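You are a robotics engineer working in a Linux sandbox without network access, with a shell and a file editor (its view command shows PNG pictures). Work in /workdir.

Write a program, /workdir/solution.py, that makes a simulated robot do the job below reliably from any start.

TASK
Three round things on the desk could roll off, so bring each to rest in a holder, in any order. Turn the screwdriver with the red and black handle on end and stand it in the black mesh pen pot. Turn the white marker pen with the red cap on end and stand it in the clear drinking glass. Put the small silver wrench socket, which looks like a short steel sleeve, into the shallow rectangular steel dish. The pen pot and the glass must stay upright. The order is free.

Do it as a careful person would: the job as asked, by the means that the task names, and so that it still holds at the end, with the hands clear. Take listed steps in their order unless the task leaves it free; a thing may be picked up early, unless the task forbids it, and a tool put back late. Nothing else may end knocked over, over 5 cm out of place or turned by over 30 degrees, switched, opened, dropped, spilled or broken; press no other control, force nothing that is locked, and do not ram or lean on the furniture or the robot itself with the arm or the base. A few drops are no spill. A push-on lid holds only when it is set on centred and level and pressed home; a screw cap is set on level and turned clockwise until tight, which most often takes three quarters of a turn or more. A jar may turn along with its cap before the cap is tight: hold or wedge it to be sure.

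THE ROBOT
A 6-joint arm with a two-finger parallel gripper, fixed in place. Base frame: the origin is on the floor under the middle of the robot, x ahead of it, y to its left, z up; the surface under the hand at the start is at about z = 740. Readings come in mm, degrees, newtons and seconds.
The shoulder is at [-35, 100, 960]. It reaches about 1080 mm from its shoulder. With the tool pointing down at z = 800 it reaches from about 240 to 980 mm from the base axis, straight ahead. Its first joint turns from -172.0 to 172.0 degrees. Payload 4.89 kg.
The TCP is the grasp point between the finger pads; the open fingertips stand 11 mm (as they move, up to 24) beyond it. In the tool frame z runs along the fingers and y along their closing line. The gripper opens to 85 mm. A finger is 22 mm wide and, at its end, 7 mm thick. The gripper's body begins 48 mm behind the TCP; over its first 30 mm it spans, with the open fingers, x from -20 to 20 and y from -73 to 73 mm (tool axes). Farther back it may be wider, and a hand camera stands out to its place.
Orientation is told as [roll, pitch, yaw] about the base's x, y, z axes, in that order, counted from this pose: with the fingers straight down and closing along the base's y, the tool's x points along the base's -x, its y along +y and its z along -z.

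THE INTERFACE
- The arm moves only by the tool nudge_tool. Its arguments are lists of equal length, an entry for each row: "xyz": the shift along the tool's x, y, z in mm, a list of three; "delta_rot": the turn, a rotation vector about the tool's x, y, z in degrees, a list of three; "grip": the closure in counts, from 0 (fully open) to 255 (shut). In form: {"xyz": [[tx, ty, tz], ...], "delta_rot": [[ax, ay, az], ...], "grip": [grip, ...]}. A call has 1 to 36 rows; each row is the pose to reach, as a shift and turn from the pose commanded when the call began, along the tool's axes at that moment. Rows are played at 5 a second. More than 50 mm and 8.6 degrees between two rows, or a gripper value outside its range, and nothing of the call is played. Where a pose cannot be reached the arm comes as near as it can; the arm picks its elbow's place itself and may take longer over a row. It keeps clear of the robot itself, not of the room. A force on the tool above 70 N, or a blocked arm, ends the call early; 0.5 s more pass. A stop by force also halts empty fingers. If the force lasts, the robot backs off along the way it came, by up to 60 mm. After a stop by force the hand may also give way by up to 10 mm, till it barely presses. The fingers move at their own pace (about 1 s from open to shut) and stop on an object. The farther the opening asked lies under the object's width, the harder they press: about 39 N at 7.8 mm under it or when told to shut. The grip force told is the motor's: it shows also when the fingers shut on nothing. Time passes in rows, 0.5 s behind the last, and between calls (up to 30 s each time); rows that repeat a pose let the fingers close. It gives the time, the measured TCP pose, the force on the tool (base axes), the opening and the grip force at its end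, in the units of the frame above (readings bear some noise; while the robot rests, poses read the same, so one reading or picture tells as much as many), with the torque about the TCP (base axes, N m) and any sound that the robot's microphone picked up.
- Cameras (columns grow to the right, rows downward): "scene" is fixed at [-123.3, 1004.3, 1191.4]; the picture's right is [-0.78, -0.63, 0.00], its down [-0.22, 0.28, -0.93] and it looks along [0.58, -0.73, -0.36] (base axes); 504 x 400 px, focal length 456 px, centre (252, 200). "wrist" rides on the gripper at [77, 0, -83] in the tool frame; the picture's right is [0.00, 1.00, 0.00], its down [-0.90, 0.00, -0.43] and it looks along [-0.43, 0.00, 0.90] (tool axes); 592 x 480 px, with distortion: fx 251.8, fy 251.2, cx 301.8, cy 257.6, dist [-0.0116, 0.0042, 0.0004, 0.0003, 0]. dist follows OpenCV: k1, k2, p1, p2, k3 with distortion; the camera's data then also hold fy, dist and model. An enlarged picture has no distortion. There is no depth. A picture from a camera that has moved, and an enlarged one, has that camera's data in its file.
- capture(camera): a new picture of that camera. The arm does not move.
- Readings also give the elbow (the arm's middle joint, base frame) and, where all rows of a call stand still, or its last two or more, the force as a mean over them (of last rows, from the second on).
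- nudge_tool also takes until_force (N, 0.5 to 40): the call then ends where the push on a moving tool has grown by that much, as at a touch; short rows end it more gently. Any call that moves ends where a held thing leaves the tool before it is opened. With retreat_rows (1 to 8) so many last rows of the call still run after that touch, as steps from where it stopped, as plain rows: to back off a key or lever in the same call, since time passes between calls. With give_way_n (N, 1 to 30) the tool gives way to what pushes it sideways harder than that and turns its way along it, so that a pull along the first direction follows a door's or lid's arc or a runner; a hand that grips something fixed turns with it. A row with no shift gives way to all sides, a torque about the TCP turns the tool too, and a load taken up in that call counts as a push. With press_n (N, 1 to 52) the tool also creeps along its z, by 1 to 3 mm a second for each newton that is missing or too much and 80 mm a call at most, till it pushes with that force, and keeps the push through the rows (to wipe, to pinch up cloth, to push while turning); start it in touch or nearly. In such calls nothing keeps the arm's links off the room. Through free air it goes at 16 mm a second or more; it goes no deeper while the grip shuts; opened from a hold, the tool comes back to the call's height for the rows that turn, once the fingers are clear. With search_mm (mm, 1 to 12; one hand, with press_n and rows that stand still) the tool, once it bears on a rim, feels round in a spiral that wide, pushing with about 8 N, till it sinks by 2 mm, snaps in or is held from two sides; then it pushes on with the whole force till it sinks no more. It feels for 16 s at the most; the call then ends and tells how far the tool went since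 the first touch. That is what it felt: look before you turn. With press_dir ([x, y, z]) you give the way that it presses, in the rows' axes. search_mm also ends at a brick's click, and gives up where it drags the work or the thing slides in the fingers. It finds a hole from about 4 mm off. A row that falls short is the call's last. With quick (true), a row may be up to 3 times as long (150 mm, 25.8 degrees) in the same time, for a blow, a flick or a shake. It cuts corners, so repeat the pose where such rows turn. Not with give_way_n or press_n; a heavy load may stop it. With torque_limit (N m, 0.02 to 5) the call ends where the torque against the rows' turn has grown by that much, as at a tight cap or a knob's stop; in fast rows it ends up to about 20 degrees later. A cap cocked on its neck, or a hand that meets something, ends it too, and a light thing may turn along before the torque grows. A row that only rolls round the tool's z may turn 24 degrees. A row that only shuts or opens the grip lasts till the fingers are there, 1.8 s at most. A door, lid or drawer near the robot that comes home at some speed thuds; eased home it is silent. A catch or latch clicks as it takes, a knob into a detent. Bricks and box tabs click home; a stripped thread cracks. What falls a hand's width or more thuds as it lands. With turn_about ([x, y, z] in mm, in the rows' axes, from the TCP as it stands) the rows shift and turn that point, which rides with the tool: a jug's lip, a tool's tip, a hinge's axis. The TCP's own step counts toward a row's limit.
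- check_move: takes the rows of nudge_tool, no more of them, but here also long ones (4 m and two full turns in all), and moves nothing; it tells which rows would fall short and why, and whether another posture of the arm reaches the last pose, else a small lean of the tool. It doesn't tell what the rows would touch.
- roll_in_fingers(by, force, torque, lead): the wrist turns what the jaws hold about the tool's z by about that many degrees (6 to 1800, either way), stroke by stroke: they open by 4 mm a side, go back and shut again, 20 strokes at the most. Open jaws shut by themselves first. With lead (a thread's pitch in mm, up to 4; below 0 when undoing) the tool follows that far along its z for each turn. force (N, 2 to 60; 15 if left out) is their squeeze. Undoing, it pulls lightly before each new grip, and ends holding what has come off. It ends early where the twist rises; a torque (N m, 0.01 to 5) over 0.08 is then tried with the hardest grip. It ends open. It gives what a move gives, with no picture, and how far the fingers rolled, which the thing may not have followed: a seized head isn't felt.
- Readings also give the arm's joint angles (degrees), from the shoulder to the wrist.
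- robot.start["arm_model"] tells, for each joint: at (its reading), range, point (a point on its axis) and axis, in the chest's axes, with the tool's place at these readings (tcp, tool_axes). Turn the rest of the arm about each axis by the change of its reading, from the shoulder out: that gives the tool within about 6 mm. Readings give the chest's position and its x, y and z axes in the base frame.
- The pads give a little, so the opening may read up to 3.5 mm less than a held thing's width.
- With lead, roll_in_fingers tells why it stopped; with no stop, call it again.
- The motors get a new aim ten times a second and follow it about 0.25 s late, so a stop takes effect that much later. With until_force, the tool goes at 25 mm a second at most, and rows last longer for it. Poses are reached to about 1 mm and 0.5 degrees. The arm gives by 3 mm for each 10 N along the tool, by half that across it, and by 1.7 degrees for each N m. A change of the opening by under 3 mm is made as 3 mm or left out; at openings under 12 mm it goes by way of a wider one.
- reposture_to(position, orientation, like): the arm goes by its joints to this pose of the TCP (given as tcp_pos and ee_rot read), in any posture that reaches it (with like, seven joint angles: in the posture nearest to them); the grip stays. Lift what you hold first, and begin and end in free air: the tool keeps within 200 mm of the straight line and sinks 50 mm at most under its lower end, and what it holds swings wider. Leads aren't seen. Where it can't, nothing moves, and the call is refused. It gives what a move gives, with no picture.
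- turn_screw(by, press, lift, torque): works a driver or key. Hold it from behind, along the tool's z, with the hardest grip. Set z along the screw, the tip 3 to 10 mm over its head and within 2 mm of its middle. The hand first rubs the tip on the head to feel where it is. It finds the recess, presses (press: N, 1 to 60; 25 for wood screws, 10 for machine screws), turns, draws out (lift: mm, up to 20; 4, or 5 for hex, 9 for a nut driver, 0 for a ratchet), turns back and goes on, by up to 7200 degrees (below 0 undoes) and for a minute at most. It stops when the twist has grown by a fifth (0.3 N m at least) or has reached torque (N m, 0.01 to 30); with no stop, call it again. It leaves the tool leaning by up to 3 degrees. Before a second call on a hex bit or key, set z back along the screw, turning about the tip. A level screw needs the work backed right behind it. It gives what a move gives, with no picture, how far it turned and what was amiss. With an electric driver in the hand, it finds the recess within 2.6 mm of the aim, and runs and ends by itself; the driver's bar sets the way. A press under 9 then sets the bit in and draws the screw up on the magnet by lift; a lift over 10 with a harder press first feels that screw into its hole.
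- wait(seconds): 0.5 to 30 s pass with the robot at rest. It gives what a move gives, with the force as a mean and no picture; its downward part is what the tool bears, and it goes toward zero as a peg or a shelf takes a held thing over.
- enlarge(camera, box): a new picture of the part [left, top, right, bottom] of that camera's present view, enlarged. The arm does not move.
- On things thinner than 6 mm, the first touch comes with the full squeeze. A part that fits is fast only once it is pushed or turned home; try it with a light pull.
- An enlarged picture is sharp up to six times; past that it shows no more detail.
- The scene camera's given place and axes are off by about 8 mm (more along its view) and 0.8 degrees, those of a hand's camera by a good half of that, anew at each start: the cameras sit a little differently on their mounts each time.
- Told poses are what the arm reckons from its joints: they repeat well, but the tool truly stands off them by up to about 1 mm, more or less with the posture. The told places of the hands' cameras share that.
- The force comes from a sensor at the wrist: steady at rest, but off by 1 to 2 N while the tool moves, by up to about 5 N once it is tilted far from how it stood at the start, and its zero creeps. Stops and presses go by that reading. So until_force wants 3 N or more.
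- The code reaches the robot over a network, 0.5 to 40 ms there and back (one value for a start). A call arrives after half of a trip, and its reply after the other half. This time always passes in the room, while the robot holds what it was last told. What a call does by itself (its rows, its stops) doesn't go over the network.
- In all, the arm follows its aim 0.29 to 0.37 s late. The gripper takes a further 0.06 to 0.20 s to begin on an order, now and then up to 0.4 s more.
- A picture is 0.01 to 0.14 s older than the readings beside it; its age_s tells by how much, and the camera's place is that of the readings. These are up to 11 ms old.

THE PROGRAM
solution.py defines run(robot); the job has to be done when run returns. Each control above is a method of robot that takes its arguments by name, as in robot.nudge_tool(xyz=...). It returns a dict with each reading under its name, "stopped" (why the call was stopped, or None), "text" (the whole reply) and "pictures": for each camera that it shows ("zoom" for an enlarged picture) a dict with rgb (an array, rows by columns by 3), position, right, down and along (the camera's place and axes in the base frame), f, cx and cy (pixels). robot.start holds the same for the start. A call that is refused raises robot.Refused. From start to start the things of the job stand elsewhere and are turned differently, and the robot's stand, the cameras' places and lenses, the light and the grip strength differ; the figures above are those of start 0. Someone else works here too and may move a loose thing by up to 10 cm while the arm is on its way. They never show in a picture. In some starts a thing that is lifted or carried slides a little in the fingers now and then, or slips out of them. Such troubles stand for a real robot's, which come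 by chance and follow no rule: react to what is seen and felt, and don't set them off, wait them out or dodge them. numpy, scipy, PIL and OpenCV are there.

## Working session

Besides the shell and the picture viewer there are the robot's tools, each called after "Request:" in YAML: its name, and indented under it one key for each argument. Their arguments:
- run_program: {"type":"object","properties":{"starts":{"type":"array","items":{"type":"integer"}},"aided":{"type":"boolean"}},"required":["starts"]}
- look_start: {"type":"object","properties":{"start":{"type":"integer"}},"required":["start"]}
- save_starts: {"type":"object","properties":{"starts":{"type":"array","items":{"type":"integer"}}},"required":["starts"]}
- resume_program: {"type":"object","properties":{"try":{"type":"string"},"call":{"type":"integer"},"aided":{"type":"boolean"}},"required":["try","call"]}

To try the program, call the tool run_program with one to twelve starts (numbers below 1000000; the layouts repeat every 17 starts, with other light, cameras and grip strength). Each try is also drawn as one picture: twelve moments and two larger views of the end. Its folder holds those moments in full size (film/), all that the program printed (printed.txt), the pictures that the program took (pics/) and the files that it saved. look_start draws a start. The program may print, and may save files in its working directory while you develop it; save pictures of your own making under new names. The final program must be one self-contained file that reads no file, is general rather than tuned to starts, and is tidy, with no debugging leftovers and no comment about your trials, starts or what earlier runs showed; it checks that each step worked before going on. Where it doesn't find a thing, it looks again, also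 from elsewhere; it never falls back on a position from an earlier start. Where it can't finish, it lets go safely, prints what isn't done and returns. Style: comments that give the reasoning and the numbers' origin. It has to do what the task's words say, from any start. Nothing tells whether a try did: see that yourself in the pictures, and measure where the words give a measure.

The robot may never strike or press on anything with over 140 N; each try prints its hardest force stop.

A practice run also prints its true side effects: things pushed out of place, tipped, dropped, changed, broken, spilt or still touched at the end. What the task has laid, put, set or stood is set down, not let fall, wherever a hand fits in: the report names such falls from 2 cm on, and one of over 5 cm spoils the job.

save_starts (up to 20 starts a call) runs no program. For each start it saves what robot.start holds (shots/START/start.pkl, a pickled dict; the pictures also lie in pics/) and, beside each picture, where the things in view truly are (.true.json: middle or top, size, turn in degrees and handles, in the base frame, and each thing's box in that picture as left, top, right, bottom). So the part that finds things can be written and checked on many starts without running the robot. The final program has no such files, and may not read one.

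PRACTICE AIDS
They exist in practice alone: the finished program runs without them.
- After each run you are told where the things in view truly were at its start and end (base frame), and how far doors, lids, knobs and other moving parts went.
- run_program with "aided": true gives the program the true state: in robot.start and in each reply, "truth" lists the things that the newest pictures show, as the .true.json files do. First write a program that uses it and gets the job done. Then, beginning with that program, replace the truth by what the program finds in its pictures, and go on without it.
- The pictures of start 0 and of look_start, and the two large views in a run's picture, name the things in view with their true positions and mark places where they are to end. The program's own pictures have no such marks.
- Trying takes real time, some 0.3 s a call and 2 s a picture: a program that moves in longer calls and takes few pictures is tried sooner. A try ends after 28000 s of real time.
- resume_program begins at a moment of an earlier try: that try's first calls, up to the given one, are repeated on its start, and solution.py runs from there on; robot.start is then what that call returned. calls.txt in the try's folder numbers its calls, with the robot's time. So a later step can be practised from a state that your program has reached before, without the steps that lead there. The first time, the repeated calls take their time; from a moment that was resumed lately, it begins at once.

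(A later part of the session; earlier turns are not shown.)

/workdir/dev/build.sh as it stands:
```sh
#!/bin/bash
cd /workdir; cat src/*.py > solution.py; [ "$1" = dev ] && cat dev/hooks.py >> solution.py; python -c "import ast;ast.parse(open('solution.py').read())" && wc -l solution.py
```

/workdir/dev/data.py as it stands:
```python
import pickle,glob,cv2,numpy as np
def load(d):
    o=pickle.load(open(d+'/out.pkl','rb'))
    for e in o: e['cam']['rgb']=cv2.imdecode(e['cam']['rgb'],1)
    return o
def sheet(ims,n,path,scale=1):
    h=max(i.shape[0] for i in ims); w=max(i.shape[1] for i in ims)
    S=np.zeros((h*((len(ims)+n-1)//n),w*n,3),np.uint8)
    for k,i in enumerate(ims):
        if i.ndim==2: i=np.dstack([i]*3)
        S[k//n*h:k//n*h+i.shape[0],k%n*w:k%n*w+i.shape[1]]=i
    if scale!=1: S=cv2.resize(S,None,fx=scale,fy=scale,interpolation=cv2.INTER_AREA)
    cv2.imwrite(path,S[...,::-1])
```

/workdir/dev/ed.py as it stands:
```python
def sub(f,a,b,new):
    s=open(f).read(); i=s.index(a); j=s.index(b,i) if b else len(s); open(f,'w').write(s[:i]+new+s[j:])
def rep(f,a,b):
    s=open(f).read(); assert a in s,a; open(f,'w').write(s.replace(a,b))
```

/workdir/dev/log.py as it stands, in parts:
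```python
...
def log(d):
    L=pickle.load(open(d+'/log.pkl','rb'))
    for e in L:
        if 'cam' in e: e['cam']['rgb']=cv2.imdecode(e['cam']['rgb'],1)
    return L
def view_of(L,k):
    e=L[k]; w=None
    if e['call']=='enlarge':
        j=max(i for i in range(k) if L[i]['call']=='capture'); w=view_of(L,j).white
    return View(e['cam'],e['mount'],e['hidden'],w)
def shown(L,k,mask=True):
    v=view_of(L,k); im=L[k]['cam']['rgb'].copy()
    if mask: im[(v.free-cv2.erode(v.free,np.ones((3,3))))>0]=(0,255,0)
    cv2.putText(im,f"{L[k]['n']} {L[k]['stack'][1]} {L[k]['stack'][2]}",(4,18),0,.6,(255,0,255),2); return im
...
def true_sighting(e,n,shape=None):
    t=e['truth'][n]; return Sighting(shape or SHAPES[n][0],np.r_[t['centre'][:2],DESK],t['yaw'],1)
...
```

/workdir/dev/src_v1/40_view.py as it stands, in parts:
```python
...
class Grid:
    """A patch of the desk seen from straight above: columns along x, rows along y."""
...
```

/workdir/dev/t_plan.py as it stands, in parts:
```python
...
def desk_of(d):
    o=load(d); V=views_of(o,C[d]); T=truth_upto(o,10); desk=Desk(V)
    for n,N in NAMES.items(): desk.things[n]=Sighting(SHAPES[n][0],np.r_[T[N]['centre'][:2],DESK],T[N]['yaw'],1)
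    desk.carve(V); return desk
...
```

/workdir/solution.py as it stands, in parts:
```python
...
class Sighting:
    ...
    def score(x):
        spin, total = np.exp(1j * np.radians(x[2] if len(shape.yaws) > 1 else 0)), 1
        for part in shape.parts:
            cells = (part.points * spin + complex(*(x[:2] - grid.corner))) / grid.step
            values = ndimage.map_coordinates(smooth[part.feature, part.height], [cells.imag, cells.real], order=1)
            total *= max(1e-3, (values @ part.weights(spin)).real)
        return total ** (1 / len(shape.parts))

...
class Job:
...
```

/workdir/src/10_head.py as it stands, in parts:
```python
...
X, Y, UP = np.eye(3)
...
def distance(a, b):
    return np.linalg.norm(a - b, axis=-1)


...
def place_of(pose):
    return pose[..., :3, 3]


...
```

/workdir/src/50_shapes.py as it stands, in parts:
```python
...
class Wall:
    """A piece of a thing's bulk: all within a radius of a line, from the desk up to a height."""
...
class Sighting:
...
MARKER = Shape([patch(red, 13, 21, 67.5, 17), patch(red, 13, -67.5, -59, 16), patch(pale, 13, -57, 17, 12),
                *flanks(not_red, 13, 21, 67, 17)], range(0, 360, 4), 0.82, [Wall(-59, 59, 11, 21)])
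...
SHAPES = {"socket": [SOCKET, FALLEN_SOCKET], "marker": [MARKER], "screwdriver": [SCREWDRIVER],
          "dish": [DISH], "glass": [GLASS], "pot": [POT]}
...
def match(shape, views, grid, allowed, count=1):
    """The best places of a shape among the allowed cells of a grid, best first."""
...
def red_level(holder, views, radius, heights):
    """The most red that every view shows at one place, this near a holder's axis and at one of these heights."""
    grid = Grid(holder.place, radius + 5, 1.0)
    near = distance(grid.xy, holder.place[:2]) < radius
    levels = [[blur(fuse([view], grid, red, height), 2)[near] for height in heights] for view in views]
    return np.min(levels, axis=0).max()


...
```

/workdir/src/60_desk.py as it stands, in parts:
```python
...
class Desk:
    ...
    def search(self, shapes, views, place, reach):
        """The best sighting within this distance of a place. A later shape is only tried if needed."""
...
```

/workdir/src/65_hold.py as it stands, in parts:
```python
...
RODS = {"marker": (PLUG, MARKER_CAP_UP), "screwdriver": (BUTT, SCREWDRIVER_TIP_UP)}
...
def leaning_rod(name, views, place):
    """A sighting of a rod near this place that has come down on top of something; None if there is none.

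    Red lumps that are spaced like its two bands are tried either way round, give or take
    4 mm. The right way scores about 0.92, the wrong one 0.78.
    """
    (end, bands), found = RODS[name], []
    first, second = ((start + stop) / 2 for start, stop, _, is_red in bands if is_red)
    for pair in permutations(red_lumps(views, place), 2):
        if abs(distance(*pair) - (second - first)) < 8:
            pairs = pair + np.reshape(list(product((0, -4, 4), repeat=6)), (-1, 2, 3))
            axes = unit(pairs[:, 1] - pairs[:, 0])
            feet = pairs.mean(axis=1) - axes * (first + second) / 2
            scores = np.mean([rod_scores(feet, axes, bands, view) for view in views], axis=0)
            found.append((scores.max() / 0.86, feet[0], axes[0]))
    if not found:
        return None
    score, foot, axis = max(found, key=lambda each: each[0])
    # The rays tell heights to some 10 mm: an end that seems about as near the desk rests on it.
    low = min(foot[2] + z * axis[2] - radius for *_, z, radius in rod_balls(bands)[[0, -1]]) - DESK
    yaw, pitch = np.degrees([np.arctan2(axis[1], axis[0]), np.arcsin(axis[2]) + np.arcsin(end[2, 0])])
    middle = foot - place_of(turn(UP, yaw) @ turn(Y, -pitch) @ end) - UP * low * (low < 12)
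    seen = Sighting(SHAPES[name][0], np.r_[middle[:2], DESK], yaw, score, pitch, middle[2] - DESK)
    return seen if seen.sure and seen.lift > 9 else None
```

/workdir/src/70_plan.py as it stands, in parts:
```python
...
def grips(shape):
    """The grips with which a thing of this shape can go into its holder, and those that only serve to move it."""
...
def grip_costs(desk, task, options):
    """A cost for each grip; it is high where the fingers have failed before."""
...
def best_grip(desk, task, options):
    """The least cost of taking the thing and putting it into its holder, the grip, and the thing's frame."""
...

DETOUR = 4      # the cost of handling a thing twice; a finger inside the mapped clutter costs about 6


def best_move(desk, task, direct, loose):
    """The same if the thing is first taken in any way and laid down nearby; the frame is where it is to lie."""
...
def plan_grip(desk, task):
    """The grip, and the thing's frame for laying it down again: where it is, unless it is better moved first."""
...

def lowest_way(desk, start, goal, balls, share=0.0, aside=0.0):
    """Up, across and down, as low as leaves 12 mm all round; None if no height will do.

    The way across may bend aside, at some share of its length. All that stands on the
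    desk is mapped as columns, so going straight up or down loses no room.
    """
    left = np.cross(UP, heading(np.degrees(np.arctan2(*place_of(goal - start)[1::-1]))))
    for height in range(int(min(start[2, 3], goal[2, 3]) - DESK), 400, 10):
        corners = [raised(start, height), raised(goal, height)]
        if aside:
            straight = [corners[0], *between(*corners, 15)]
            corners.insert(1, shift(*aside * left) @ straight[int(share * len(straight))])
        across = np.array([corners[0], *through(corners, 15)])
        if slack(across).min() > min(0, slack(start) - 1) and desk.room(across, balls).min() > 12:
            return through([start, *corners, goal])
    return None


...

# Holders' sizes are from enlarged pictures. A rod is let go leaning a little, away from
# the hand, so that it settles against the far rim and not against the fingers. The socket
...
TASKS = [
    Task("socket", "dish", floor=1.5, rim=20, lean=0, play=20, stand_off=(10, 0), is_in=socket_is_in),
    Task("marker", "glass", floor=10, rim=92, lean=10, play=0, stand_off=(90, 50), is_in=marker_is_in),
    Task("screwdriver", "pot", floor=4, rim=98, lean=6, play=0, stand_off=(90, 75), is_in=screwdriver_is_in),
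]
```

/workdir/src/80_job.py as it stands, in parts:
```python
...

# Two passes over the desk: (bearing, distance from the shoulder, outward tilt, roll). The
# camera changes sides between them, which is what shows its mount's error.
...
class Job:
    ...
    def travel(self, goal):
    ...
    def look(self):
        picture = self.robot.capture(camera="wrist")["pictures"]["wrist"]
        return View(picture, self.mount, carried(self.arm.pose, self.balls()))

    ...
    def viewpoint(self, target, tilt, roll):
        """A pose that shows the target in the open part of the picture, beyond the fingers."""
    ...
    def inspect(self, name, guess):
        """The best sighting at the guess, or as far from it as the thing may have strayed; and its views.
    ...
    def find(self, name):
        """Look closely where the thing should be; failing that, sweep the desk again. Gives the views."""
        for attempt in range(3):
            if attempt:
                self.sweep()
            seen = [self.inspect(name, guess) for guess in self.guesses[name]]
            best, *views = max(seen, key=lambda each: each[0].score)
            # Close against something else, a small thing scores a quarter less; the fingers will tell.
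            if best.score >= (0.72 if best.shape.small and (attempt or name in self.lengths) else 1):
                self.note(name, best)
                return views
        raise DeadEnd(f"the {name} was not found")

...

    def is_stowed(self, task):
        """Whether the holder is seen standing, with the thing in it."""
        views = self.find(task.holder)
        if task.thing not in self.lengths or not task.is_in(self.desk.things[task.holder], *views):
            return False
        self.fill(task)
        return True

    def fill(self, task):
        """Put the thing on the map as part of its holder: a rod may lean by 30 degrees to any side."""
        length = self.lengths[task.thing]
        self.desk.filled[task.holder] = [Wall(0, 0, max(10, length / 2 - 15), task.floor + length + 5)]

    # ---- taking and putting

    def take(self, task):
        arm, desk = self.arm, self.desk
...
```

```bash
cd /workdir && cat dev/common.py dev/hooks.py dev/hard.py; cat > dev/e_in2.py <<'EOF'
exec(open('dev/log.py').read())
from multiprocessing import Pool
def one(d):
    cv2.setNumThreads(1); out=[]
    try: L=log(d)
    except Exception: return out
    desk=None
    for n,th in(('glass','marker'),('pot','screwdriver')):
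        ks=[k for k,e in enumerate(L) if e['call']=='enlarge' and f'inspect({n})' in e['stack'] and not e['hold']]
        ks=list(zip(ks[::2],ks[1::2]))
        for a,b in ks:
            e=L[b]
            if not e.get('truth') or th not in e['truth'] or n not in e['truth']: continue
            s=true_sighting(e,n); c=np.array(e['truth'][th]['centre']); dd=np.linalg.norm(c[:2]-s.place[:2]); inn=dd<45 and c[2]>795
            wide=[view_of(L,a-1),view_of(L,b-1)]
            r=red_level(s,wide,*((52,range(115,145,5)) if n=='glass' else (28,range(85,105,5))))
            if not inn and r<0.2 and dd>200: continue
            grid=Grid(s.place,SHAPES[th][0].radius+155,1.5)
            f=match(SHAPES[th][0],wide,grid,distance(grid.xy,s.place[:2])<150)[0]
            lr=leaning_rod(th,wide,s.place)
            out.append((n,bool(inn),round(float(r),2),round(float(f.score),2),None if lr is None else (round(lr.pitch),round(lr.score,2)),round(dd),round(c[2]),d[5:],a))
    return out
if __name__=='__main__':
    R=sum(Pool(2).map(one,sorted(sum((glob.glob(g) for g in sys.argv[1:]),[]))),[])
    for n in('glass','pot'):
        i=[r for r in R if r[0]==n and r[1]]; o=[r for r in R if r[0]==n and not r[1]]
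        print(n,'IN',len(i),'lowest red',[r[2:] for r in sorted(i,key=lambda r:r[2])[:6]])
        print('   highest flat',[r[2:] for r in sorted(i,key=lambda r:-r[3])[:6]])
        print('   leaning',[r[4] for r in i])
        print(n,'OUT',len(o),[r[2:] for r in sorted(o,key=lambda r:-r[2])[:8]])
EOF
python dev/e_in2.py 'runs/02[245]_*'
```

```text
import sys,time,glob,pickle; sys.path.insert(0,'dev')
from data import load,sheet
exec(''.join(open(f).read() for f in sorted(glob.glob('src/*.py'))))
def balls_of(e):
    b=hand_balls(e['w']); b[:,:3]=e['p']+b[:,:3]@e['R'].T; return b
def views_of(o,mount,tags=('start','survey')): return [View(e['cam'],mount,balls_of(e)) for e in o if e['tag'] in tags]
def u8(a): return (np.clip(a,0,1)*255).astype(np.uint8)
DIRS=sorted(glob.glob('runs/00[78]_start*'))
NAMES={'marker':'marker pen','screwdriver':'cross screwdriver','pot':'pen pot','glass':'tumbler','dish':'steel parts dish','socket':'socket'}
def truth_upto(o,k): return {t['name']:t for e in o[:k+1] for t in e['truth']}
def search(shapes,views,place,reach):
    d=Desk.__new__(Desk); d.holds=lambda s,xy:np.ones(xy.shape[:-1],bool); return d.search(shapes,views,place,reach)


# ======== dev hooks (not part of the final file)
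import pickle, traceback, time as _time
LOG = []; TRUTH = {}
_NAMES={'marker':'marker pen','screwdriver':'cross screwdriver','pot':'pen pot','glass':'tumbler','dish':'steel parts dish','socket':'socket'}
class _Spy:
    def __init__(s, robot): s._r = robot; s.start = robot.start; s.Refused = robot.Refused; s.job = None; s.n = 0
    def __getattr__(s, name):
        def call(**kw):
            r = getattr(s._r, name)(**kw); s.n += 1
            TRUTH.update({t['name']: t for t in r.get('truth') or []})
            import sys
            f = sys._getframe(1); stack = []
            while f and len(stack) < 7:
                stack.append(f.f_code.co_name + ('(%s)' % f.f_locals['name'] if isinstance(f.f_locals.get('name'), str) else '')); f = f.f_back
            e = dict(n=s.n, call=name, stack=stack, task=CUR[0], pose=s.job and s.job.arm.pose, hold=s.job and s.job.hold and (s.job.hold.foot, s.job.hold.bands), mount=s.job and s.job.mount,
                     reading={k: v for k, v in r.items() if k not in ('pictures', 'text', 'truth')}, truth={n: TRUTH.get(N) for n, N in _NAMES.items()},
                     fresh=[t['name'] for t in r.get('truth') or []], things=s.job and s.job.desk and {n: (t.place, t.yaw, t.score) for n, t in s.job.desk.things.items()})
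            if name in ('capture', 'enlarge'):
                c = dict(list(r['pictures'].values())[0]); c['rgb'] = cv2.imencode('.png', c['rgb'])[1]; e['cam'] = c
                e['hidden'] = carried(s.job.arm.pose, s.job.balls())
            if r.get('stopped'): NOTE.append(f"[{s.n}] stop in {stack[2:4]}: {r['stopped'][:90]}")
            LOG.append(e); return r
        return call
NOTE = []; CUR=[None]
def _err(name, s):
    t = TRUTH.get(_NAMES[name])
    if s is None: return 'unseen'
    return f"{s.score:.2f}" + (f" e{np.linalg.norm(s.place[:2]-t['centre'][:2]):.0f}" if t else '')
def _wrap(meth, text):
    old = getattr(Job, meth)
    def new(self, *a, **kw):
        if meth=='stow': CUR[0]=a[0].thing
        try: r = old(self, *a, **kw)
        except Setback as x:
            NOTE.append(f"[{self.robot.n}] {meth}{a[:1] if a and isinstance(a[0], str) else ''} !{x}"); raise
        NOTE.append(f"[{self.robot.n}] {meth} " + text(self, a, r)); return r
    setattr(Job, meth, new)
LAST={}
def _keep(owner,name,f):
    old=owner[name] if isinstance(owner,dict) else getattr(owner,name)
    def new(*a,**k):
        r=old(*a,**k); LAST.update(f(a,r)); return r
    owner.__setitem__(name,new) if isinstance(owner,dict) else setattr(owner,name,new)
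_keep(Desk,'search',lambda a,r:dict(seen=r)); _keep(globals(),'visible_part',lambda a,r:dict(seen=None))
_keep(Arm,'feel',lambda a,r:dict(left=r)); _keep(globals(),'seen_hold',lambda a,r:dict(score=r[1],slid=distance(place_of(r[0].foot),place_of(a[0].foot))))
_wrap('inspect', lambda j, a, r: a[0] + ' ' + _err(a[0], r[0]))
_wrap('check_hold', lambda j, a, r: f'{LAST.get("score",0):.2f} d{LAST.get("slid",0):.0f}')
_wrap('stow', lambda j, a, r: str(r))
_wrap('lay_down', lambda j, a, r: '')
_wrap('misses', lambda j, a, r: a[0] + ' ' + _err(a[0], LAST['seen']) + ' MISSED' * bool(r))
_wrap('take', lambda j, a, r: f"w{j.arm.opening:.1f}")
_wrap('put', lambda j, a, r: f"left {LAST['left']:.1f}")
for _f in ('floor_edges','red_level'):
    def _g(*a,_o=globals()[_f],_f=_f):
        r=_o(*a); NOTE.append(f"{_f[:3]} {np.round(r,2)}"); return r
    globals()[_f]=_g
_init = Job.__init__
def _new_init(self, robot): _init(self, robot); robot.job = self
Job.__init__ = _new_init
_run = run
def run(robot):
    try: _run(_Spy(robot))
    except Exception: print(traceback.format_exc()[-500:])
    finally:
        pickle.dump(LOG, open('log.pkl', 'wb')); open('notes.txt', 'w').write('\n'.join(NOTE) + '\n')


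# dev: leave the load against or partly on something, twice for each thing
_put = Job.put; _left = {}; _rng = np.random.default_rng()
def _hard(self, task):
    if not _left.setdefault(task.thing, 2): return _put(self, task)
    _left[task.thing] -= 1
    desk = self.desk; body = carried(self.rest, self.hold.balls); mid = np.r_[body[:, :2].mean(0), 0]
    n = 6000; on_top = task.thing != 'socket' and _rng.random() < .4
    xy = mid + np.c_[_rng.uniform(-300, 300, (n, 2)), np.zeros(n)]
    P = pose_of(xy) @ turn(UP, _rng.uniform(0, 360, n)) @ pose_of(-mid) @ self.rest
    B = carried(P, self.hold.balls); known, clutter = desk.gaps(B, task.thing); g = np.minimum(known, clutter)
    tall = np.min([distance(B[..., :2], desk.things[h].place[:2]) - B[..., 3] - 40 for h in TALL], axis=(0, 2))
    dish = desk.things['dish'].local(B.mean(1)); inl = desk.inland[desk.grid.cell(B)]
    ok = (tall > 2) & (inl.min(1) > 45) & (inl.max(1) < 260) & (slack(P) > 8) & ~((abs(dish.real) < 60) & (abs(dish.imag) < 45))
    ok &= ((g < 0).mean(1) > .2) & ((g < 0).mean(1) < .5) if on_top else (g.min(1) > -3) & (g.min(1) < 6)
    ks = np.flatnonzero(ok)
    if not on_top: ks = ks[np.argsort(g[ks].mean(1))][:max(8, len(ks) // 3)]; _rng.shuffle(ks)
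    for k in ks[:40]:
        for h in range(3, 100, 5):
            goal = shift(z=h) @ P[k]
            hb = np.concatenate([carried(goal, hand_balls(self.arm.opening + 8)), arm_balls(goal)])
            if np.min(desk.gaps(hb)) > 2 and np.min(desk.gaps(carried(goal, self.hold.balls))) > -3: break
        else: continue
        if h > 20 and not on_top and k != ks[:40][-1] and _rng.random() < .8: continue
        try: self.travel(shift(z=max(0, 110 - h)) @ goal)
        except Setback as x:
            if 'no clear' in str(x): continue
            raise
        self.arm.feel(goal)
        self.arm.set_opening(self.arm.opening + 8); self.arm.go(shift(z=60) @ self.arm.pose); self.arm.set_opening(0)
        NOTE.append(f'[{self.robot.n}] !DROP {task.thing} top={on_top} h={h} g={g[k].min():.0f}')
        raise Setback('drop')
    return _put(self, task)
Job.put = _hard
glass IN 34 lowest red [(0.75, 0.92, None, 13, 813, '024_start0', 317), (0.77, 0.92, (-55, np.float32(1.03)), 12, 813, '024_start1', 901), (0.78, 0.92, (-54, np.float32(1.03)), 12, 813, '024_start1', 495), (1.0, 0.73, None, 10, 812, '022_start0', 181), (1.0, 0.72, None, 10, 812, '022_start0', 302), (1.0, 0.85, (-63, np.float32(1.01)), 21, 816, '022_start1', 212)]
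   highest flat [(1.0, 0.95, (-54, np.float32(1.01)), 13, 812, '025_start4', 473), (0.75, 0.92, None, 13, 813, '024_start0', 317), (0.78, 0.92, (-54, np.float32(1.03)), 12, 813, '024_start1', 495), (0.77, 0.92, (-55, np.float32(1.03)), 12, 813, '024_start1', 901), (1.0, 0.92, None, 14, 811, '024_start7', 175), (1.0, 0.92, (-54, np.float32(1.01)), 13, 812, '025_start4', 306)]
   leaning [None, None, (-63, np.float32(1.01)), (-63, np.float32(1.01)), None, None, (-63, np.float32(1.01)), (-63, np.float32(1.01)), None, None, None, None, (-64, np.float32(1.01)), None, None, None, None, None, (-54, np.float32(1.03)), (-55, np.float32(1.03)), None, None, None, None, None, None, (-54, np.float32(1.01)), (-54, np.float32(1.01)), (-51, np.float32(1.02)), (-51, np.float32(1.03)), None, None, None, None]
glass OUT 39 [(0.59, 1.16, None, 52, 749, '025_start9', 143), (0.04, 1.18, None, 124, 748, '024_start7', 107), (0.03, 1.17, None, 111, 749, '022_start1', 136), (0.03, 1.11, None, 67, 748, '024_start7', 136), (0.02, 1.17, None, 122, 749, '024_start7', 83), (0.01, 1.2, None, 109, 749, '022_start3', 177), (0.0, 1.19, None, 155, 749, '022_start0', 106), (0.0, 1.19, None, 153, 750, '022_start0', 138)]
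pot IN 29 lowest red [(1.0, 0.72, None, 5, 845, '022_start0', 290), (1.0, 0.58, None, 5, 845, '022_start0', 308), (1.0, 0.77, None, 5, 845, '022_start1', 343), (1.0, 0.58, None, 5, 845, '022_start1', 361), (1.0, 0.48, None, 4, 845, '022_start3', 689), (1.0, 0.71, None, 25, 843, '022_start6', 344)]
   highest flat [(1.0, 0.87, None, 24, 842, '025_start2', 314), (1.0, 0.84, None, 25, 842, '025_start8', 435), (1.0, 0.83, (66, np.float32(1.0)), 24, 842, '025_start2', 332), (1.0, 0.81, None, 29, 844, '024_start1', 907), (1.0, 0.79, None, 29, 844, '024_start1', 609), (1.0, 0.77, None, 5, 845, '022_start1', 343)]
   leaning [None, None, None, None, None, None, None, None, None, None, None, None, None, None, None, None, None, None, (66, np.float32(1.0)), None, None, None, None, None, None, None, None, None, None]
pot OUT 65 [(0.0, 1.23, None, 128, 755, '022_start0', 213), (0.0, 1.25, None, 120, 755, '022_start0', 247), (0.0, 1.3, None, 162, 755, '022_start2', 225), (0.0, 1.3, None, 162, 755, '022_start2', 251), (0.0, 1.29, None, 162, 755, '022_start2', 271), (0.0, 1.3, None, 162, 755, '022_start2', 291), (0.0, 1.29, None, 162, 755, '022_start2', 311), (0.0, 1.28, None, 162, 755, '022_start2', 331)]
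```

```bash
cd /workdir && cat dev/ed.py; cat > dev/tmp1.py <<'EOF'
exec(open('dev/p1.py').read().split("def one")[0])
L=log('runs/025_start9'); desk=desk_of(L)
ks=[k for k,e in enumerate(L) if e['call']=='enlarge' and 'inspect(marker)' in e['stack']]
print(ks, [L[k]['n'] for k in ks])
k=ks[-1]; e=L[k+1] if k+1<len(L) else L[k]
desk.things={n:Sighting(SHAPES[n][0],p,y,s) for n,(p,y,s) in e['things'].items()}
for n in ('socket','screwdriver'): desk.things.pop(n,None)
print({n:(s.place.round(),round(s.yaw)) for n,s in desk.things.items()})
t=TASKS[1]
for filled in ({'dish':[Wall(0,0,10,35)]},{'dish':[Wall(0,0,10,35)],'pot':[Wall(0,0,87,213)]}):
    desk.filled=dict(filled)
    d,l=grips(MARKER); print(np.sort(grip_costs(desk,t,d))[:3],np.sort(grip_costs(desk,t,l))[:3])
    try: g,f=plan_grip(desk,t); print('plan',g.cost,g.opening,place_of(f))
    except DeadEnd as x: print(x)
    print(best_grip(desk,t,d)[0],best_move(desk,t,d,l)[0])
EOF
python dev/tmp1.py
```

```text
def sub(f,a,b,new):
    s=open(f).read(); i=s.index(a); j=s.index(b,i) if b else len(s); open(f,'w').write(s[:i]+new+s[j:])
def rep(f,a,b):
    s=open(f).read(); assert a in s,a; open(f,'w').write(s.replace(a,b))
[101, 104, 115, 118, 121, 124, 311, 314] [102, 105, 116, 119, 122, 125, 312, 315]
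{'dish': (array([808.,  68., 740.]), 111), 'glass': (array([581., 355., 740.]), 1), 'pot': (array([553., 240., 740.]), 1), 'marker': (array([531., 366., 740.]), 256)}
[3.25335677 3.26555462 3.47166132] [3.61351526 5.82399592 6.51449871]
plan 0.75 40 [530.81777017 366.13078281 740.        ]
4.720663891918859 9.153549583214192
[3.25474472 3.26695422 3.48339628] [3.94068789 6.15116855 6.514776  ]
the hand has no room or reach at the marker or the glass
inf inf
```

```bash
cd /workdir && python - <<'EOF'
exec(open('dev/ed.py').read())
sub('src/80_job.py','    def is_stowed(self, task):','    def fill(self, task):','''    def is_stowed(self, task):
        """Whether the holder is seen standing, with the thing in it."""
        wide, close = self.find(task.holder)
        holder = self.desk.things[task.holder]
        if task.thing not in self.lengths:
            return False
        if task.thing in RODS and self.desk.search(SHAPES[task.thing], wide, holder.place, 120).sure:
            # In two views, the two red bands of a rod beside the holder can pass for one high over it.
            self.travel(self.viewpoint(holder.place + task.rim * UP, 14, 0))
            wide.append(self.look())
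        if not task.is_in(holder, wide, close):
            return False
        self.fill(task)
        return True

''')
EOF
grep -n "resume\|call" runs/025_start9/calls.txt | sed -n 140,150p; sed -n 135,150p runs/025_start9/calls.txt; cat runs/025_start9/notes.txt | head -60
```

```text
135 255.4 s nudge_tool
136 256.6 s nudge_tool
137 258.0 s nudge_tool
138 259.5 s wait
139 260.7 s nudge_tool
140 261.5 s nudge_tool
141 263.3 s nudge_tool
142 265.7 s nudge_tool
143 265.8 s capture
144 265.8 s enlarge
145 271.4 s nudge_tool
146 271.5 s capture
147 271.5 s enlarge
148 274.5 s nudge_tool
149 274.5 s capture
150 274.5 s enlarge
[26] inspect dish 1.32 e1
[32] inspect socket 1.29 e1
[35] misses socket 1.30 e1
[36] misses glass unseen
[37] misses pot unseen
[41] take w19.0
[42] stop in ['travel', '_hard']: stopped in row 17: the held thing left the tool; the commanded pose is now the measured on
[52] inspect dish 1.22 e2
flo 0.0
flo 0.0
[64] inspect socket 1.34 e2
[67] misses socket 1.25 e5
[68] misses pot unseen
[72] take w19.0
[77] !DROP socket top=False h=33 g=-1
[87] inspect dish 1.31 e1
flo 0.0
flo 0.0
[93] inspect socket 1.11 e1
[93] take !the hand has no room or reach at the socket or the dish
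[93] stow the hand has no room or reach at the socket or the dish
[99] inspect glass 1.60 e2
[105] inspect marker 1.18 e2
[107] take !the marker was not where it had been
[113] inspect glass 1.65 e2
[125] inspect marker 1.17 e1
[128] misses marker 1.17 e2
[132] take w16.7
[137] !DROP marker top=False h=3 g=3
[147] inspect glass 1.58 e2
red 0.6000000238418579
[147] stow None
[153] inspect pot 1.46 e3
[159] inspect screwdriver 1.28 e2
[162] misses screwdriver 1.29 e2
[166] take w6.1
[171] !DROP screwdriver top=True h=23 g=-19
[181] inspect pot 1.47 e3
red 0.0
[187] inspect screwdriver 1.07 e3
[190] misses screwdriver 1.16 e17 MISSED
[190] take !the screwdriver was not where it had been
[196] inspect pot 1.47 e3
red 0.0
[202] inspect screwdriver 1.06 e4
[205] misses pot unseen
[209] take w6.1
[215] !DROP screwdriver top=True h=48 g=-17
[225] inspect pot 1.51 e3
red 0.0
[231] inspect screwdriver 1.13 e11
[234] misses screwdriver 1.05 e7
[238] take w7.5
[240] check_hold !the screwdriver slid in the fingers
[240] put !the screwdriver slid in the fingers
[243] check_hold 0.95 d1
[244] misses pot 1.02 e2
[246] check_hold 0.91 d0
[247] misses pot 0.98 e3
[250] misses pot 1.08 e3
```

```bash
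cd /workdir && dev/build.sh dev && cat >> solution.py <<'EOF'
_i2 = Job.__init__
def _i3(self, robot): _i2(self, robot); self.lengths['marker'] = 133.5
Job.__init__ = _i3
EOF
ls runs/025_start9
```

```text
1563 solution.py
calls.txt
film
film.png
log.pkl
notes.txt
pics
printed.txt
solution.py
```

Request:
resume_program:
  try: "025_start9"
  call: 141
  aided: true

```text
start 9: the program ran to its end; ended at 587 s after 194 calls; force stops 0; side effects: none; picture: runs/026_start9/film.png
truly, at the start (base frame, mm): cross screwdriver middle [817.0, 200.0, 755.0], turned -48.0 degrees; pen pot middle [556.0, 238.0, 789.0], turned 46.0 degrees; marker pen middle [263.0, 658.0, 749.0], turned -30.0 degrees; tumbler middle [582.0, 354.0, 786.0], turned -141.0 degrees; socket middle [460.0, 285.0, 754.0], turned 146.0 degrees; steel parts dish middle [808.0, 66.0, 750.0], turned 110.0 degrees
truly, at the end (base frame, mm): cross screwdriver middle [558.0, 232.0, 845.0], turned -61.0 degrees; pen pot middle [556.0, 238.0, 789.0], turned 46.0 degrees; marker pen middle [594.0, 354.0, 811.0], turned 170.0 degrees; tumbler middle [582.0, 354.0, 786.0], turned -141.0 degrees; socket middle [807.0, 67.0, 751.0], turned 128.0 degrees; steel parts dish middle [808.0, 66.0, 750.0], turned 110.0 degrees; transmitter power switch middle [698.0, 493.0, 790.0], slid to 0.0 (shut 0.0, open 10.0); elevator stick middle [763.0, 484.0, 810.0], turned to 0.0 degrees (shut 0.0, open 26.0); throttle stick middle [687.0, 541.0, 806.0], turned to -26.0 degrees (shut -26.0, open 26.0); radio transmitter middle [731.0, 519.0, 768.0], turned -45.0 degrees; aileron gimbal middle [763.0, 484.0, 777.0], turned to 0.0 degrees (shut 0.0, open 26.0); kitchen scale tare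 button middle [526.0, 576.0, 759.0], slid to -0.0 (shut 0.0, open 2.0); checker step key middle [849.0, 300.0, 759.0], slid to -0.0 (shut 0.0, open 2.0); rudder gimbal middle [697.0, 551.0, 777.0], turned to 0.0 degrees (shut 0.0, open 26.0); cell checker middle [841.0, 332.0, 749.0], turned -45.0 degrees
truly, parts that move: elevator stick turns from 0 (shut) to 26 (open) degrees: 0 at the start, 0 to 0 on the way, 0 at the end; transmitter power switch slides from 0 (shut) to 10 (open) mm: 0 at the start, 0 to 0 on the way, 0 at the end; aileron gimbal turns from 0 (shut) to 26 (open) degrees: 0 at the start, 0 to 0 on the way, 0 at the end; throttle stick turns from -26 (shut) to 26 (open) degrees: -26 at the start, -26 to -26 on the way, -26 at the end; motor hold switch turns from -18 (shut) to 18 (open) degrees: 18 at the start, 18 to 18 on the way, 18 at the end; rudder gimbal turns from 0 (shut) to 26 (open) degrees: 0 at the start, 0 to 0 on the way, 0 at the end; kitchen scale tare button slides from 0 (shut) to 2 (open) mm: -0 at the start, -0 to -0 on the way, -0 at the end; steel box latch turns from 0 (shut) to 110 (open) degrees: -0 at the start, -0 to -0 on the way, -0 at the end
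```

```bash
cd /workdir && cat runs/026_start9/notes.txt; sed -n 1,200p runs/026_start9/calls.txt | awk 'NR>=1' | tail -130 | head -0
```

```text
[27] inspect dish 1.32 e2
[33] inspect socket 1.09 e331
[51] inspect socket 1.08 e331
[63] inspect socket 1.23 e1
[66] misses socket 1.24 e0
[67] misses glass unseen
[68] misses pot unseen
[72] take w30.3
[74] check_hold 0.00 d0
[75] misses dish 1.12 e4
[77] check_hold 0.00 d0
[78] misses dish 1.08 e2
[81] misses dish 1.13 e2
[82] stop in ['new', 'put']: stopped in row 18: the force on the tool changed by as much as was asked; the commanded po
[84] put left 13.1
[92] inspect dish 1.20 e2
flo 249.75
flo 203.0
[92] stow None
[98] inspect glass 1.58 e2
red 0.0
[106] inspect marker 1.17 e2
[109] misses marker 1.18 e1
[110] misses glass 1.55 e2
[111] misses pot 1.73 e2
[115] take w16.7
[117] check_hold 0.88 d3
[118] misses glass 1.51 e0
[120] check_hold 0.88 d0
[121] misses glass 1.53 e1
[124] misses glass 1.55 e1
[125] stop in ['new', 'put']: stopped in row 28: the force on the tool changed by as much as was asked; the commanded po
[127] put left 13.0
[135] inspect glass 1.49 e1
red 1.0
[135] stow None
[141] inspect pot 1.52 e3
[147] inspect screwdriver 1.28 e1
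[150] misses screwdriver 1.29 e2
[154] take w6.1
[157] check_hold 0.94 d3
[158] misses pot 1.14 e3
[160] check_hold 0.94 d0
[161] misses pot 1.06 e3
[164] misses pot 1.14 e2
[166] stop in ['new', 'put']: stopped in row 4: the force on the tool changed by as much as was asked; the commanded pos
[168] put left 12.6
[176] inspect pot 1.32 e3
red 1.0
[176] stow None
[182] inspect dish 1.23 e2
flo 254.25
flo 225.5
[182] stow None
[188] inspect glass 1.44 e2
red 1.0
[188] stow None
[194] inspect pot 1.30 e2
red 1.0
[194] stow None
```

```bash
cd /workdir && cat > dev/tmp1.py <<'EOF'
exec(open('dev/log.py').read())
L=log('runs/026_start9')
ks=[k for k,e in enumerate(L) if e['call']=='enlarge' and 'inspect(socket)' in e['stack']]
ims=[]
for k in ks:
    e=L[k]; print(e['n'],e['truth']['socket']['centre'],'socket' in e['fresh'], e['things'].get('socket'))
    im=shown(L,k); ims.append(cv2.resize(im,(280,280)))
while len(ims)%6: ims.append(ims[0]*0)
cv2.imwrite('dev/out.png',np.vstack([np.hstack(ims[i:i+6]) for i in range(0,len(ims),6)])[...,::-1])
EOF
python dev/tmp1.py
```

```text
30 [753.0, 224.0, 748.0] True (array([977.94733042, 461.10921982, 740.        ]), np.float64(0.18802507559385928), np.float64(0.7224075772144176))
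33 [753.0, 224.0, 748.0] True (array([977.94733042, 461.10921982, 740.        ]), np.float64(0.18802507559385928), np.float64(0.7224075772144176))
36 [753.0, 224.0, 748.0] True (array([977.94733042, 461.10921982, 740.        ]), np.float64(0.18802507559385928), np.float64(0.7224075772144176))
39 [753.0, 224.0, 748.0] True (array([977.94733042, 461.10921982, 740.        ]), np.float64(0.18802507559385928), np.float64(0.7224075772144176))
42 [753.0, 224.0, 748.0] True (array([977.94733042, 461.10921982, 740.        ]), np.float64(0.18802507559385928), np.float64(0.7224075772144176))
45 [753.0, 224.0, 748.0] True (array([977.94733042, 461.10921982, 740.        ]), np.float64(0.18802507559385928), np.float64(0.7224075772144176))
48 [753.0, 224.0, 748.0] True (array([977.94733042, 461.10921982, 740.        ]), np.float64(0.18802507559385928), np.float64(0.7224075772144176))
51 [753.0, 224.0, 748.0] True (array([977.94733042, 461.10921982, 740.        ]), np.float64(0.18802507559385928), np.float64(0.7224075772144176))
54 [753.0, 224.0, 748.0] True (array([977.94733042, 461.10921982, 740.        ]), np.float64(0.18802507559385928), np.float64(0.7224075772144176))
57 [753.0, 224.0, 748.0] True (array([977.94733042, 461.10921982, 740.        ]), np.float64(0.18802507559385928), np.float64(0.7224075772144176))
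60 [753.0, 224.0, 748.0] True (array([977.94733042, 461.10921982, 740.        ]), np.float64(0.18802507559385928), np.float64(0.7224075772144176))
63 [753.0, 224.0, 748.0] True (array([977.94733042, 461.10921982, 740.        ]), np.float64(0.18802507559385928), np.float64(0.7224075772144176))
```

View /workdir/dev/out.png

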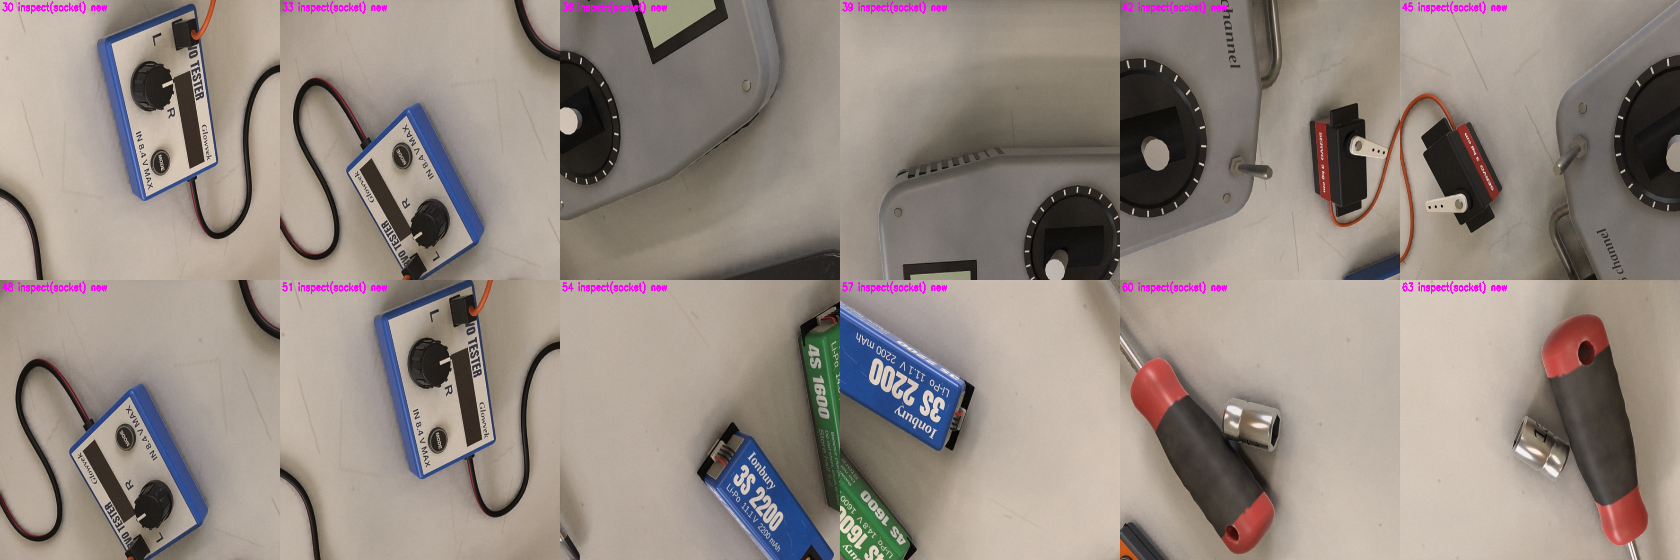

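```bash
cd /workdir && dev/build.sh && python -m pyflakes solution.py 2>&1 | head; awk 'length>120{print FILENAME": "FNR": "length}' src/*.py; python - <<'EOF'
import ast,collections
t=ast.parse(open('solution.py').read())
used=collections.Counter()
for n in ast.walk(t):
    if isinstance(n,ast.Name) and isinstance(n.ctx,ast.Load): used[n.id]+=1
    if isinstance(n,ast.Attribute) and isinstance(n.ctx,ast.Load): used[n.attr]+=1
for n in ast.walk(t):
    if isinstance(n,(ast.FunctionDef,ast.ClassDef)) and not used[n.name]: print('unused def',n.name)
    if isinstance(n,ast.Name) and isinstance(n.ctx,ast.Store) and not used[n.id] and n.id!='_': print('unused name',n.id,n.lineno)
    if isinstance(n,ast.Attribute) and isinstance(n.ctx,ast.Store) and not used[n.attr]: print('unused attr',n.attr)
    if isinstance(n,ast.alias) and not used[n.asname or n.name]: print('unused import',n.name)
    if isinstance(n,ast.FunctionDef):
        loads={m.id for m in ast.walk(n) if isinstance(m,ast.Name) and isinstance(m.ctx,ast.Load)}
        for a in n.args.args:
            if a.arg not in loads and a.arg!='self': print('unused arg',n.name,a.arg)
        for m in ast.walk(n):
            if isinstance(m,ast.Name) and isinstance(m.ctx,ast.Store) and m.id not in loads and m.id!='_': print('unused local',n.name,m.id)
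EOF
grep -n -i "start\b\|trial\|run\b\|tried\|earlier" solution.py | grep '#\|"""' 
```

```text
1496 solution.py
python3.13: No module named pyflakes
unused arg socket_is_in wide
unused arg marker_is_in close
unused arg screwdriver_is_in close
unused def run
unused def __init__
unused def __init__
unused def __init__
unused def __init__
unused def __init__
628:    """The shape's best score and yaw at every cell, tried about every 2.5 mm."""
742:        """The best sighting within this distance of a place. A later shape is only tried if needed."""
1048:    """The cost and the way of the best release for a hand that comes from start; endless if there is none."""
1316:        """Start over if a last look misses a thing, or half shows it elsewhere.
1491:    # The second round checks that the earlier results still hold, and takes up what is left.
```

```bash
cd /workdir && python - <<'EOF'
exec(open('dev/ed.py').read())
rep('src/65_hold.py','''    Red lumps that are spaced like its two bands are tried either way round, give or take
    4 mm. The right way scores about 0.92, the wrong one 0.78.
''','''    Red lumps that are spaced like its two bands are tried either way round, give or take
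    4 mm. The bands differ in length, so only the right way round scores over 0.86.
''')
rep('src/80_job.py','''            # Close against something else, a small thing scores a quarter less; the fingers will tell.
''','''            # Close against something else, a small thing lacks the plain desk round it, which is a
            # quarter of its score. So once it may have strayed less will do, and the fingers will tell.
''')
rep('src/70_plan.py','''DETOUR = 4      # the cost of handling a thing twice; a finger inside the mapped clutter costs about 6
''','''DETOUR = 4      # the cost of handling a thing twice: a little less than that of a finger in the mapped clutter
''')
rep('src/70_plan.py','''def lowest_way(desk''','''# ---------------------------------------------------------------- ways over the desk

def lowest_way(desk''')
s=open('src/70_plan.py').read()
i=s.index("# Holders' sizes are from enlarged pictures."); tasks=s[i:].rstrip()+'\n\n'
open('src/70_plan.py','w').write(s[:i])
rep('src/80_job.py','# Two passes over the desk:',tasks+'# Two passes over the desk:')
EOF
dev/build.sh; awk 'length>120{print FILENAME": "FNR": "length}' src/*.py; rm -rf dev/src_v2; cp -r src dev/src_v2; sed -n '/ways over the desk/,/^class Job/p' solution.py | tail -45; grep -c hooks solution.py
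```

```text
1498 solution.py
    desk is mapped as columns, so going straight up or down loses no room.
    """
    left = np.cross(UP, heading(np.degrees(np.arctan2(*place_of(goal - start)[1::-1]))))
    for height in range(int(min(start[2, 3], goal[2, 3]) - DESK), 400, 10):
        corners = [raised(start, height), raised(goal, height)]
        if aside:
            straight = [corners[0], *between(*corners, 15)]
            corners.insert(1, shift(*aside * left) @ straight[int(share * len(straight))])
        across = np.array([corners[0], *through(corners, 15)])
        if slack(across).min() > min(0, slack(start) - 1) and desk.room(across, balls).min() > 12:
            return through([start, *corners, goal])
    return None


def route(desk, start, goal, balls, load=None):
    """The lowest straight way; with a load, a short way on which a slip would do little harm."""
    def cost(way):
        return desk.peril(way, load).sum() + distance(place_of(way[1:]), place_of(way[:-1])).sum() / 70

    bends = [] if load is None else product((0, 0.3, 0.6), (-130, -65, 65, 130))
    ways = [way for bend in ((), *bends) if (way := lowest_way(desk, start, goal, balls, *bend)) is not None]
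    if not ways:
        raise Setback("there is no clear way for the hand")
    return ways[0] if load is None else min(ways, key=cost)


# ---------------------------------------------------------------- the job

# Holders' sizes are from enlarged pictures. A rod is let go leaning a little, away from
# the hand, so that it settles against the far rim and not against the fingers. The socket
# has no marks that would show a slide, and the pads cover 20 mm of it.
TASKS = [
    Task("socket", "dish", floor=1.5, rim=20, lean=0, play=20, stand_off=(10, 0), is_in=socket_is_in),
    Task("marker", "glass", floor=10, rim=92, lean=10, play=0, stand_off=(90, 50), is_in=marker_is_in),
    Task("screwdriver", "pot", floor=4, rim=98, lean=6, play=0, stand_off=(90, 75), is_in=screwdriver_is_in),
]

# Two passes over the desk: (bearing, distance from the shoulder, outward tilt, roll). The
# camera changes sides between them, which is what shows its mount's error.
SWEEP = ([(bearing, 640, 15, 90) for bearing in (5, 25, 45, 65, 85)]
         + [(bearing, 780, -10, -90) for bearing in (75, 55, 35, 15, -5)])
SWEEP_HEIGHT = 270          # the fingers pass over a standing screwdriver


class Job:
0
```

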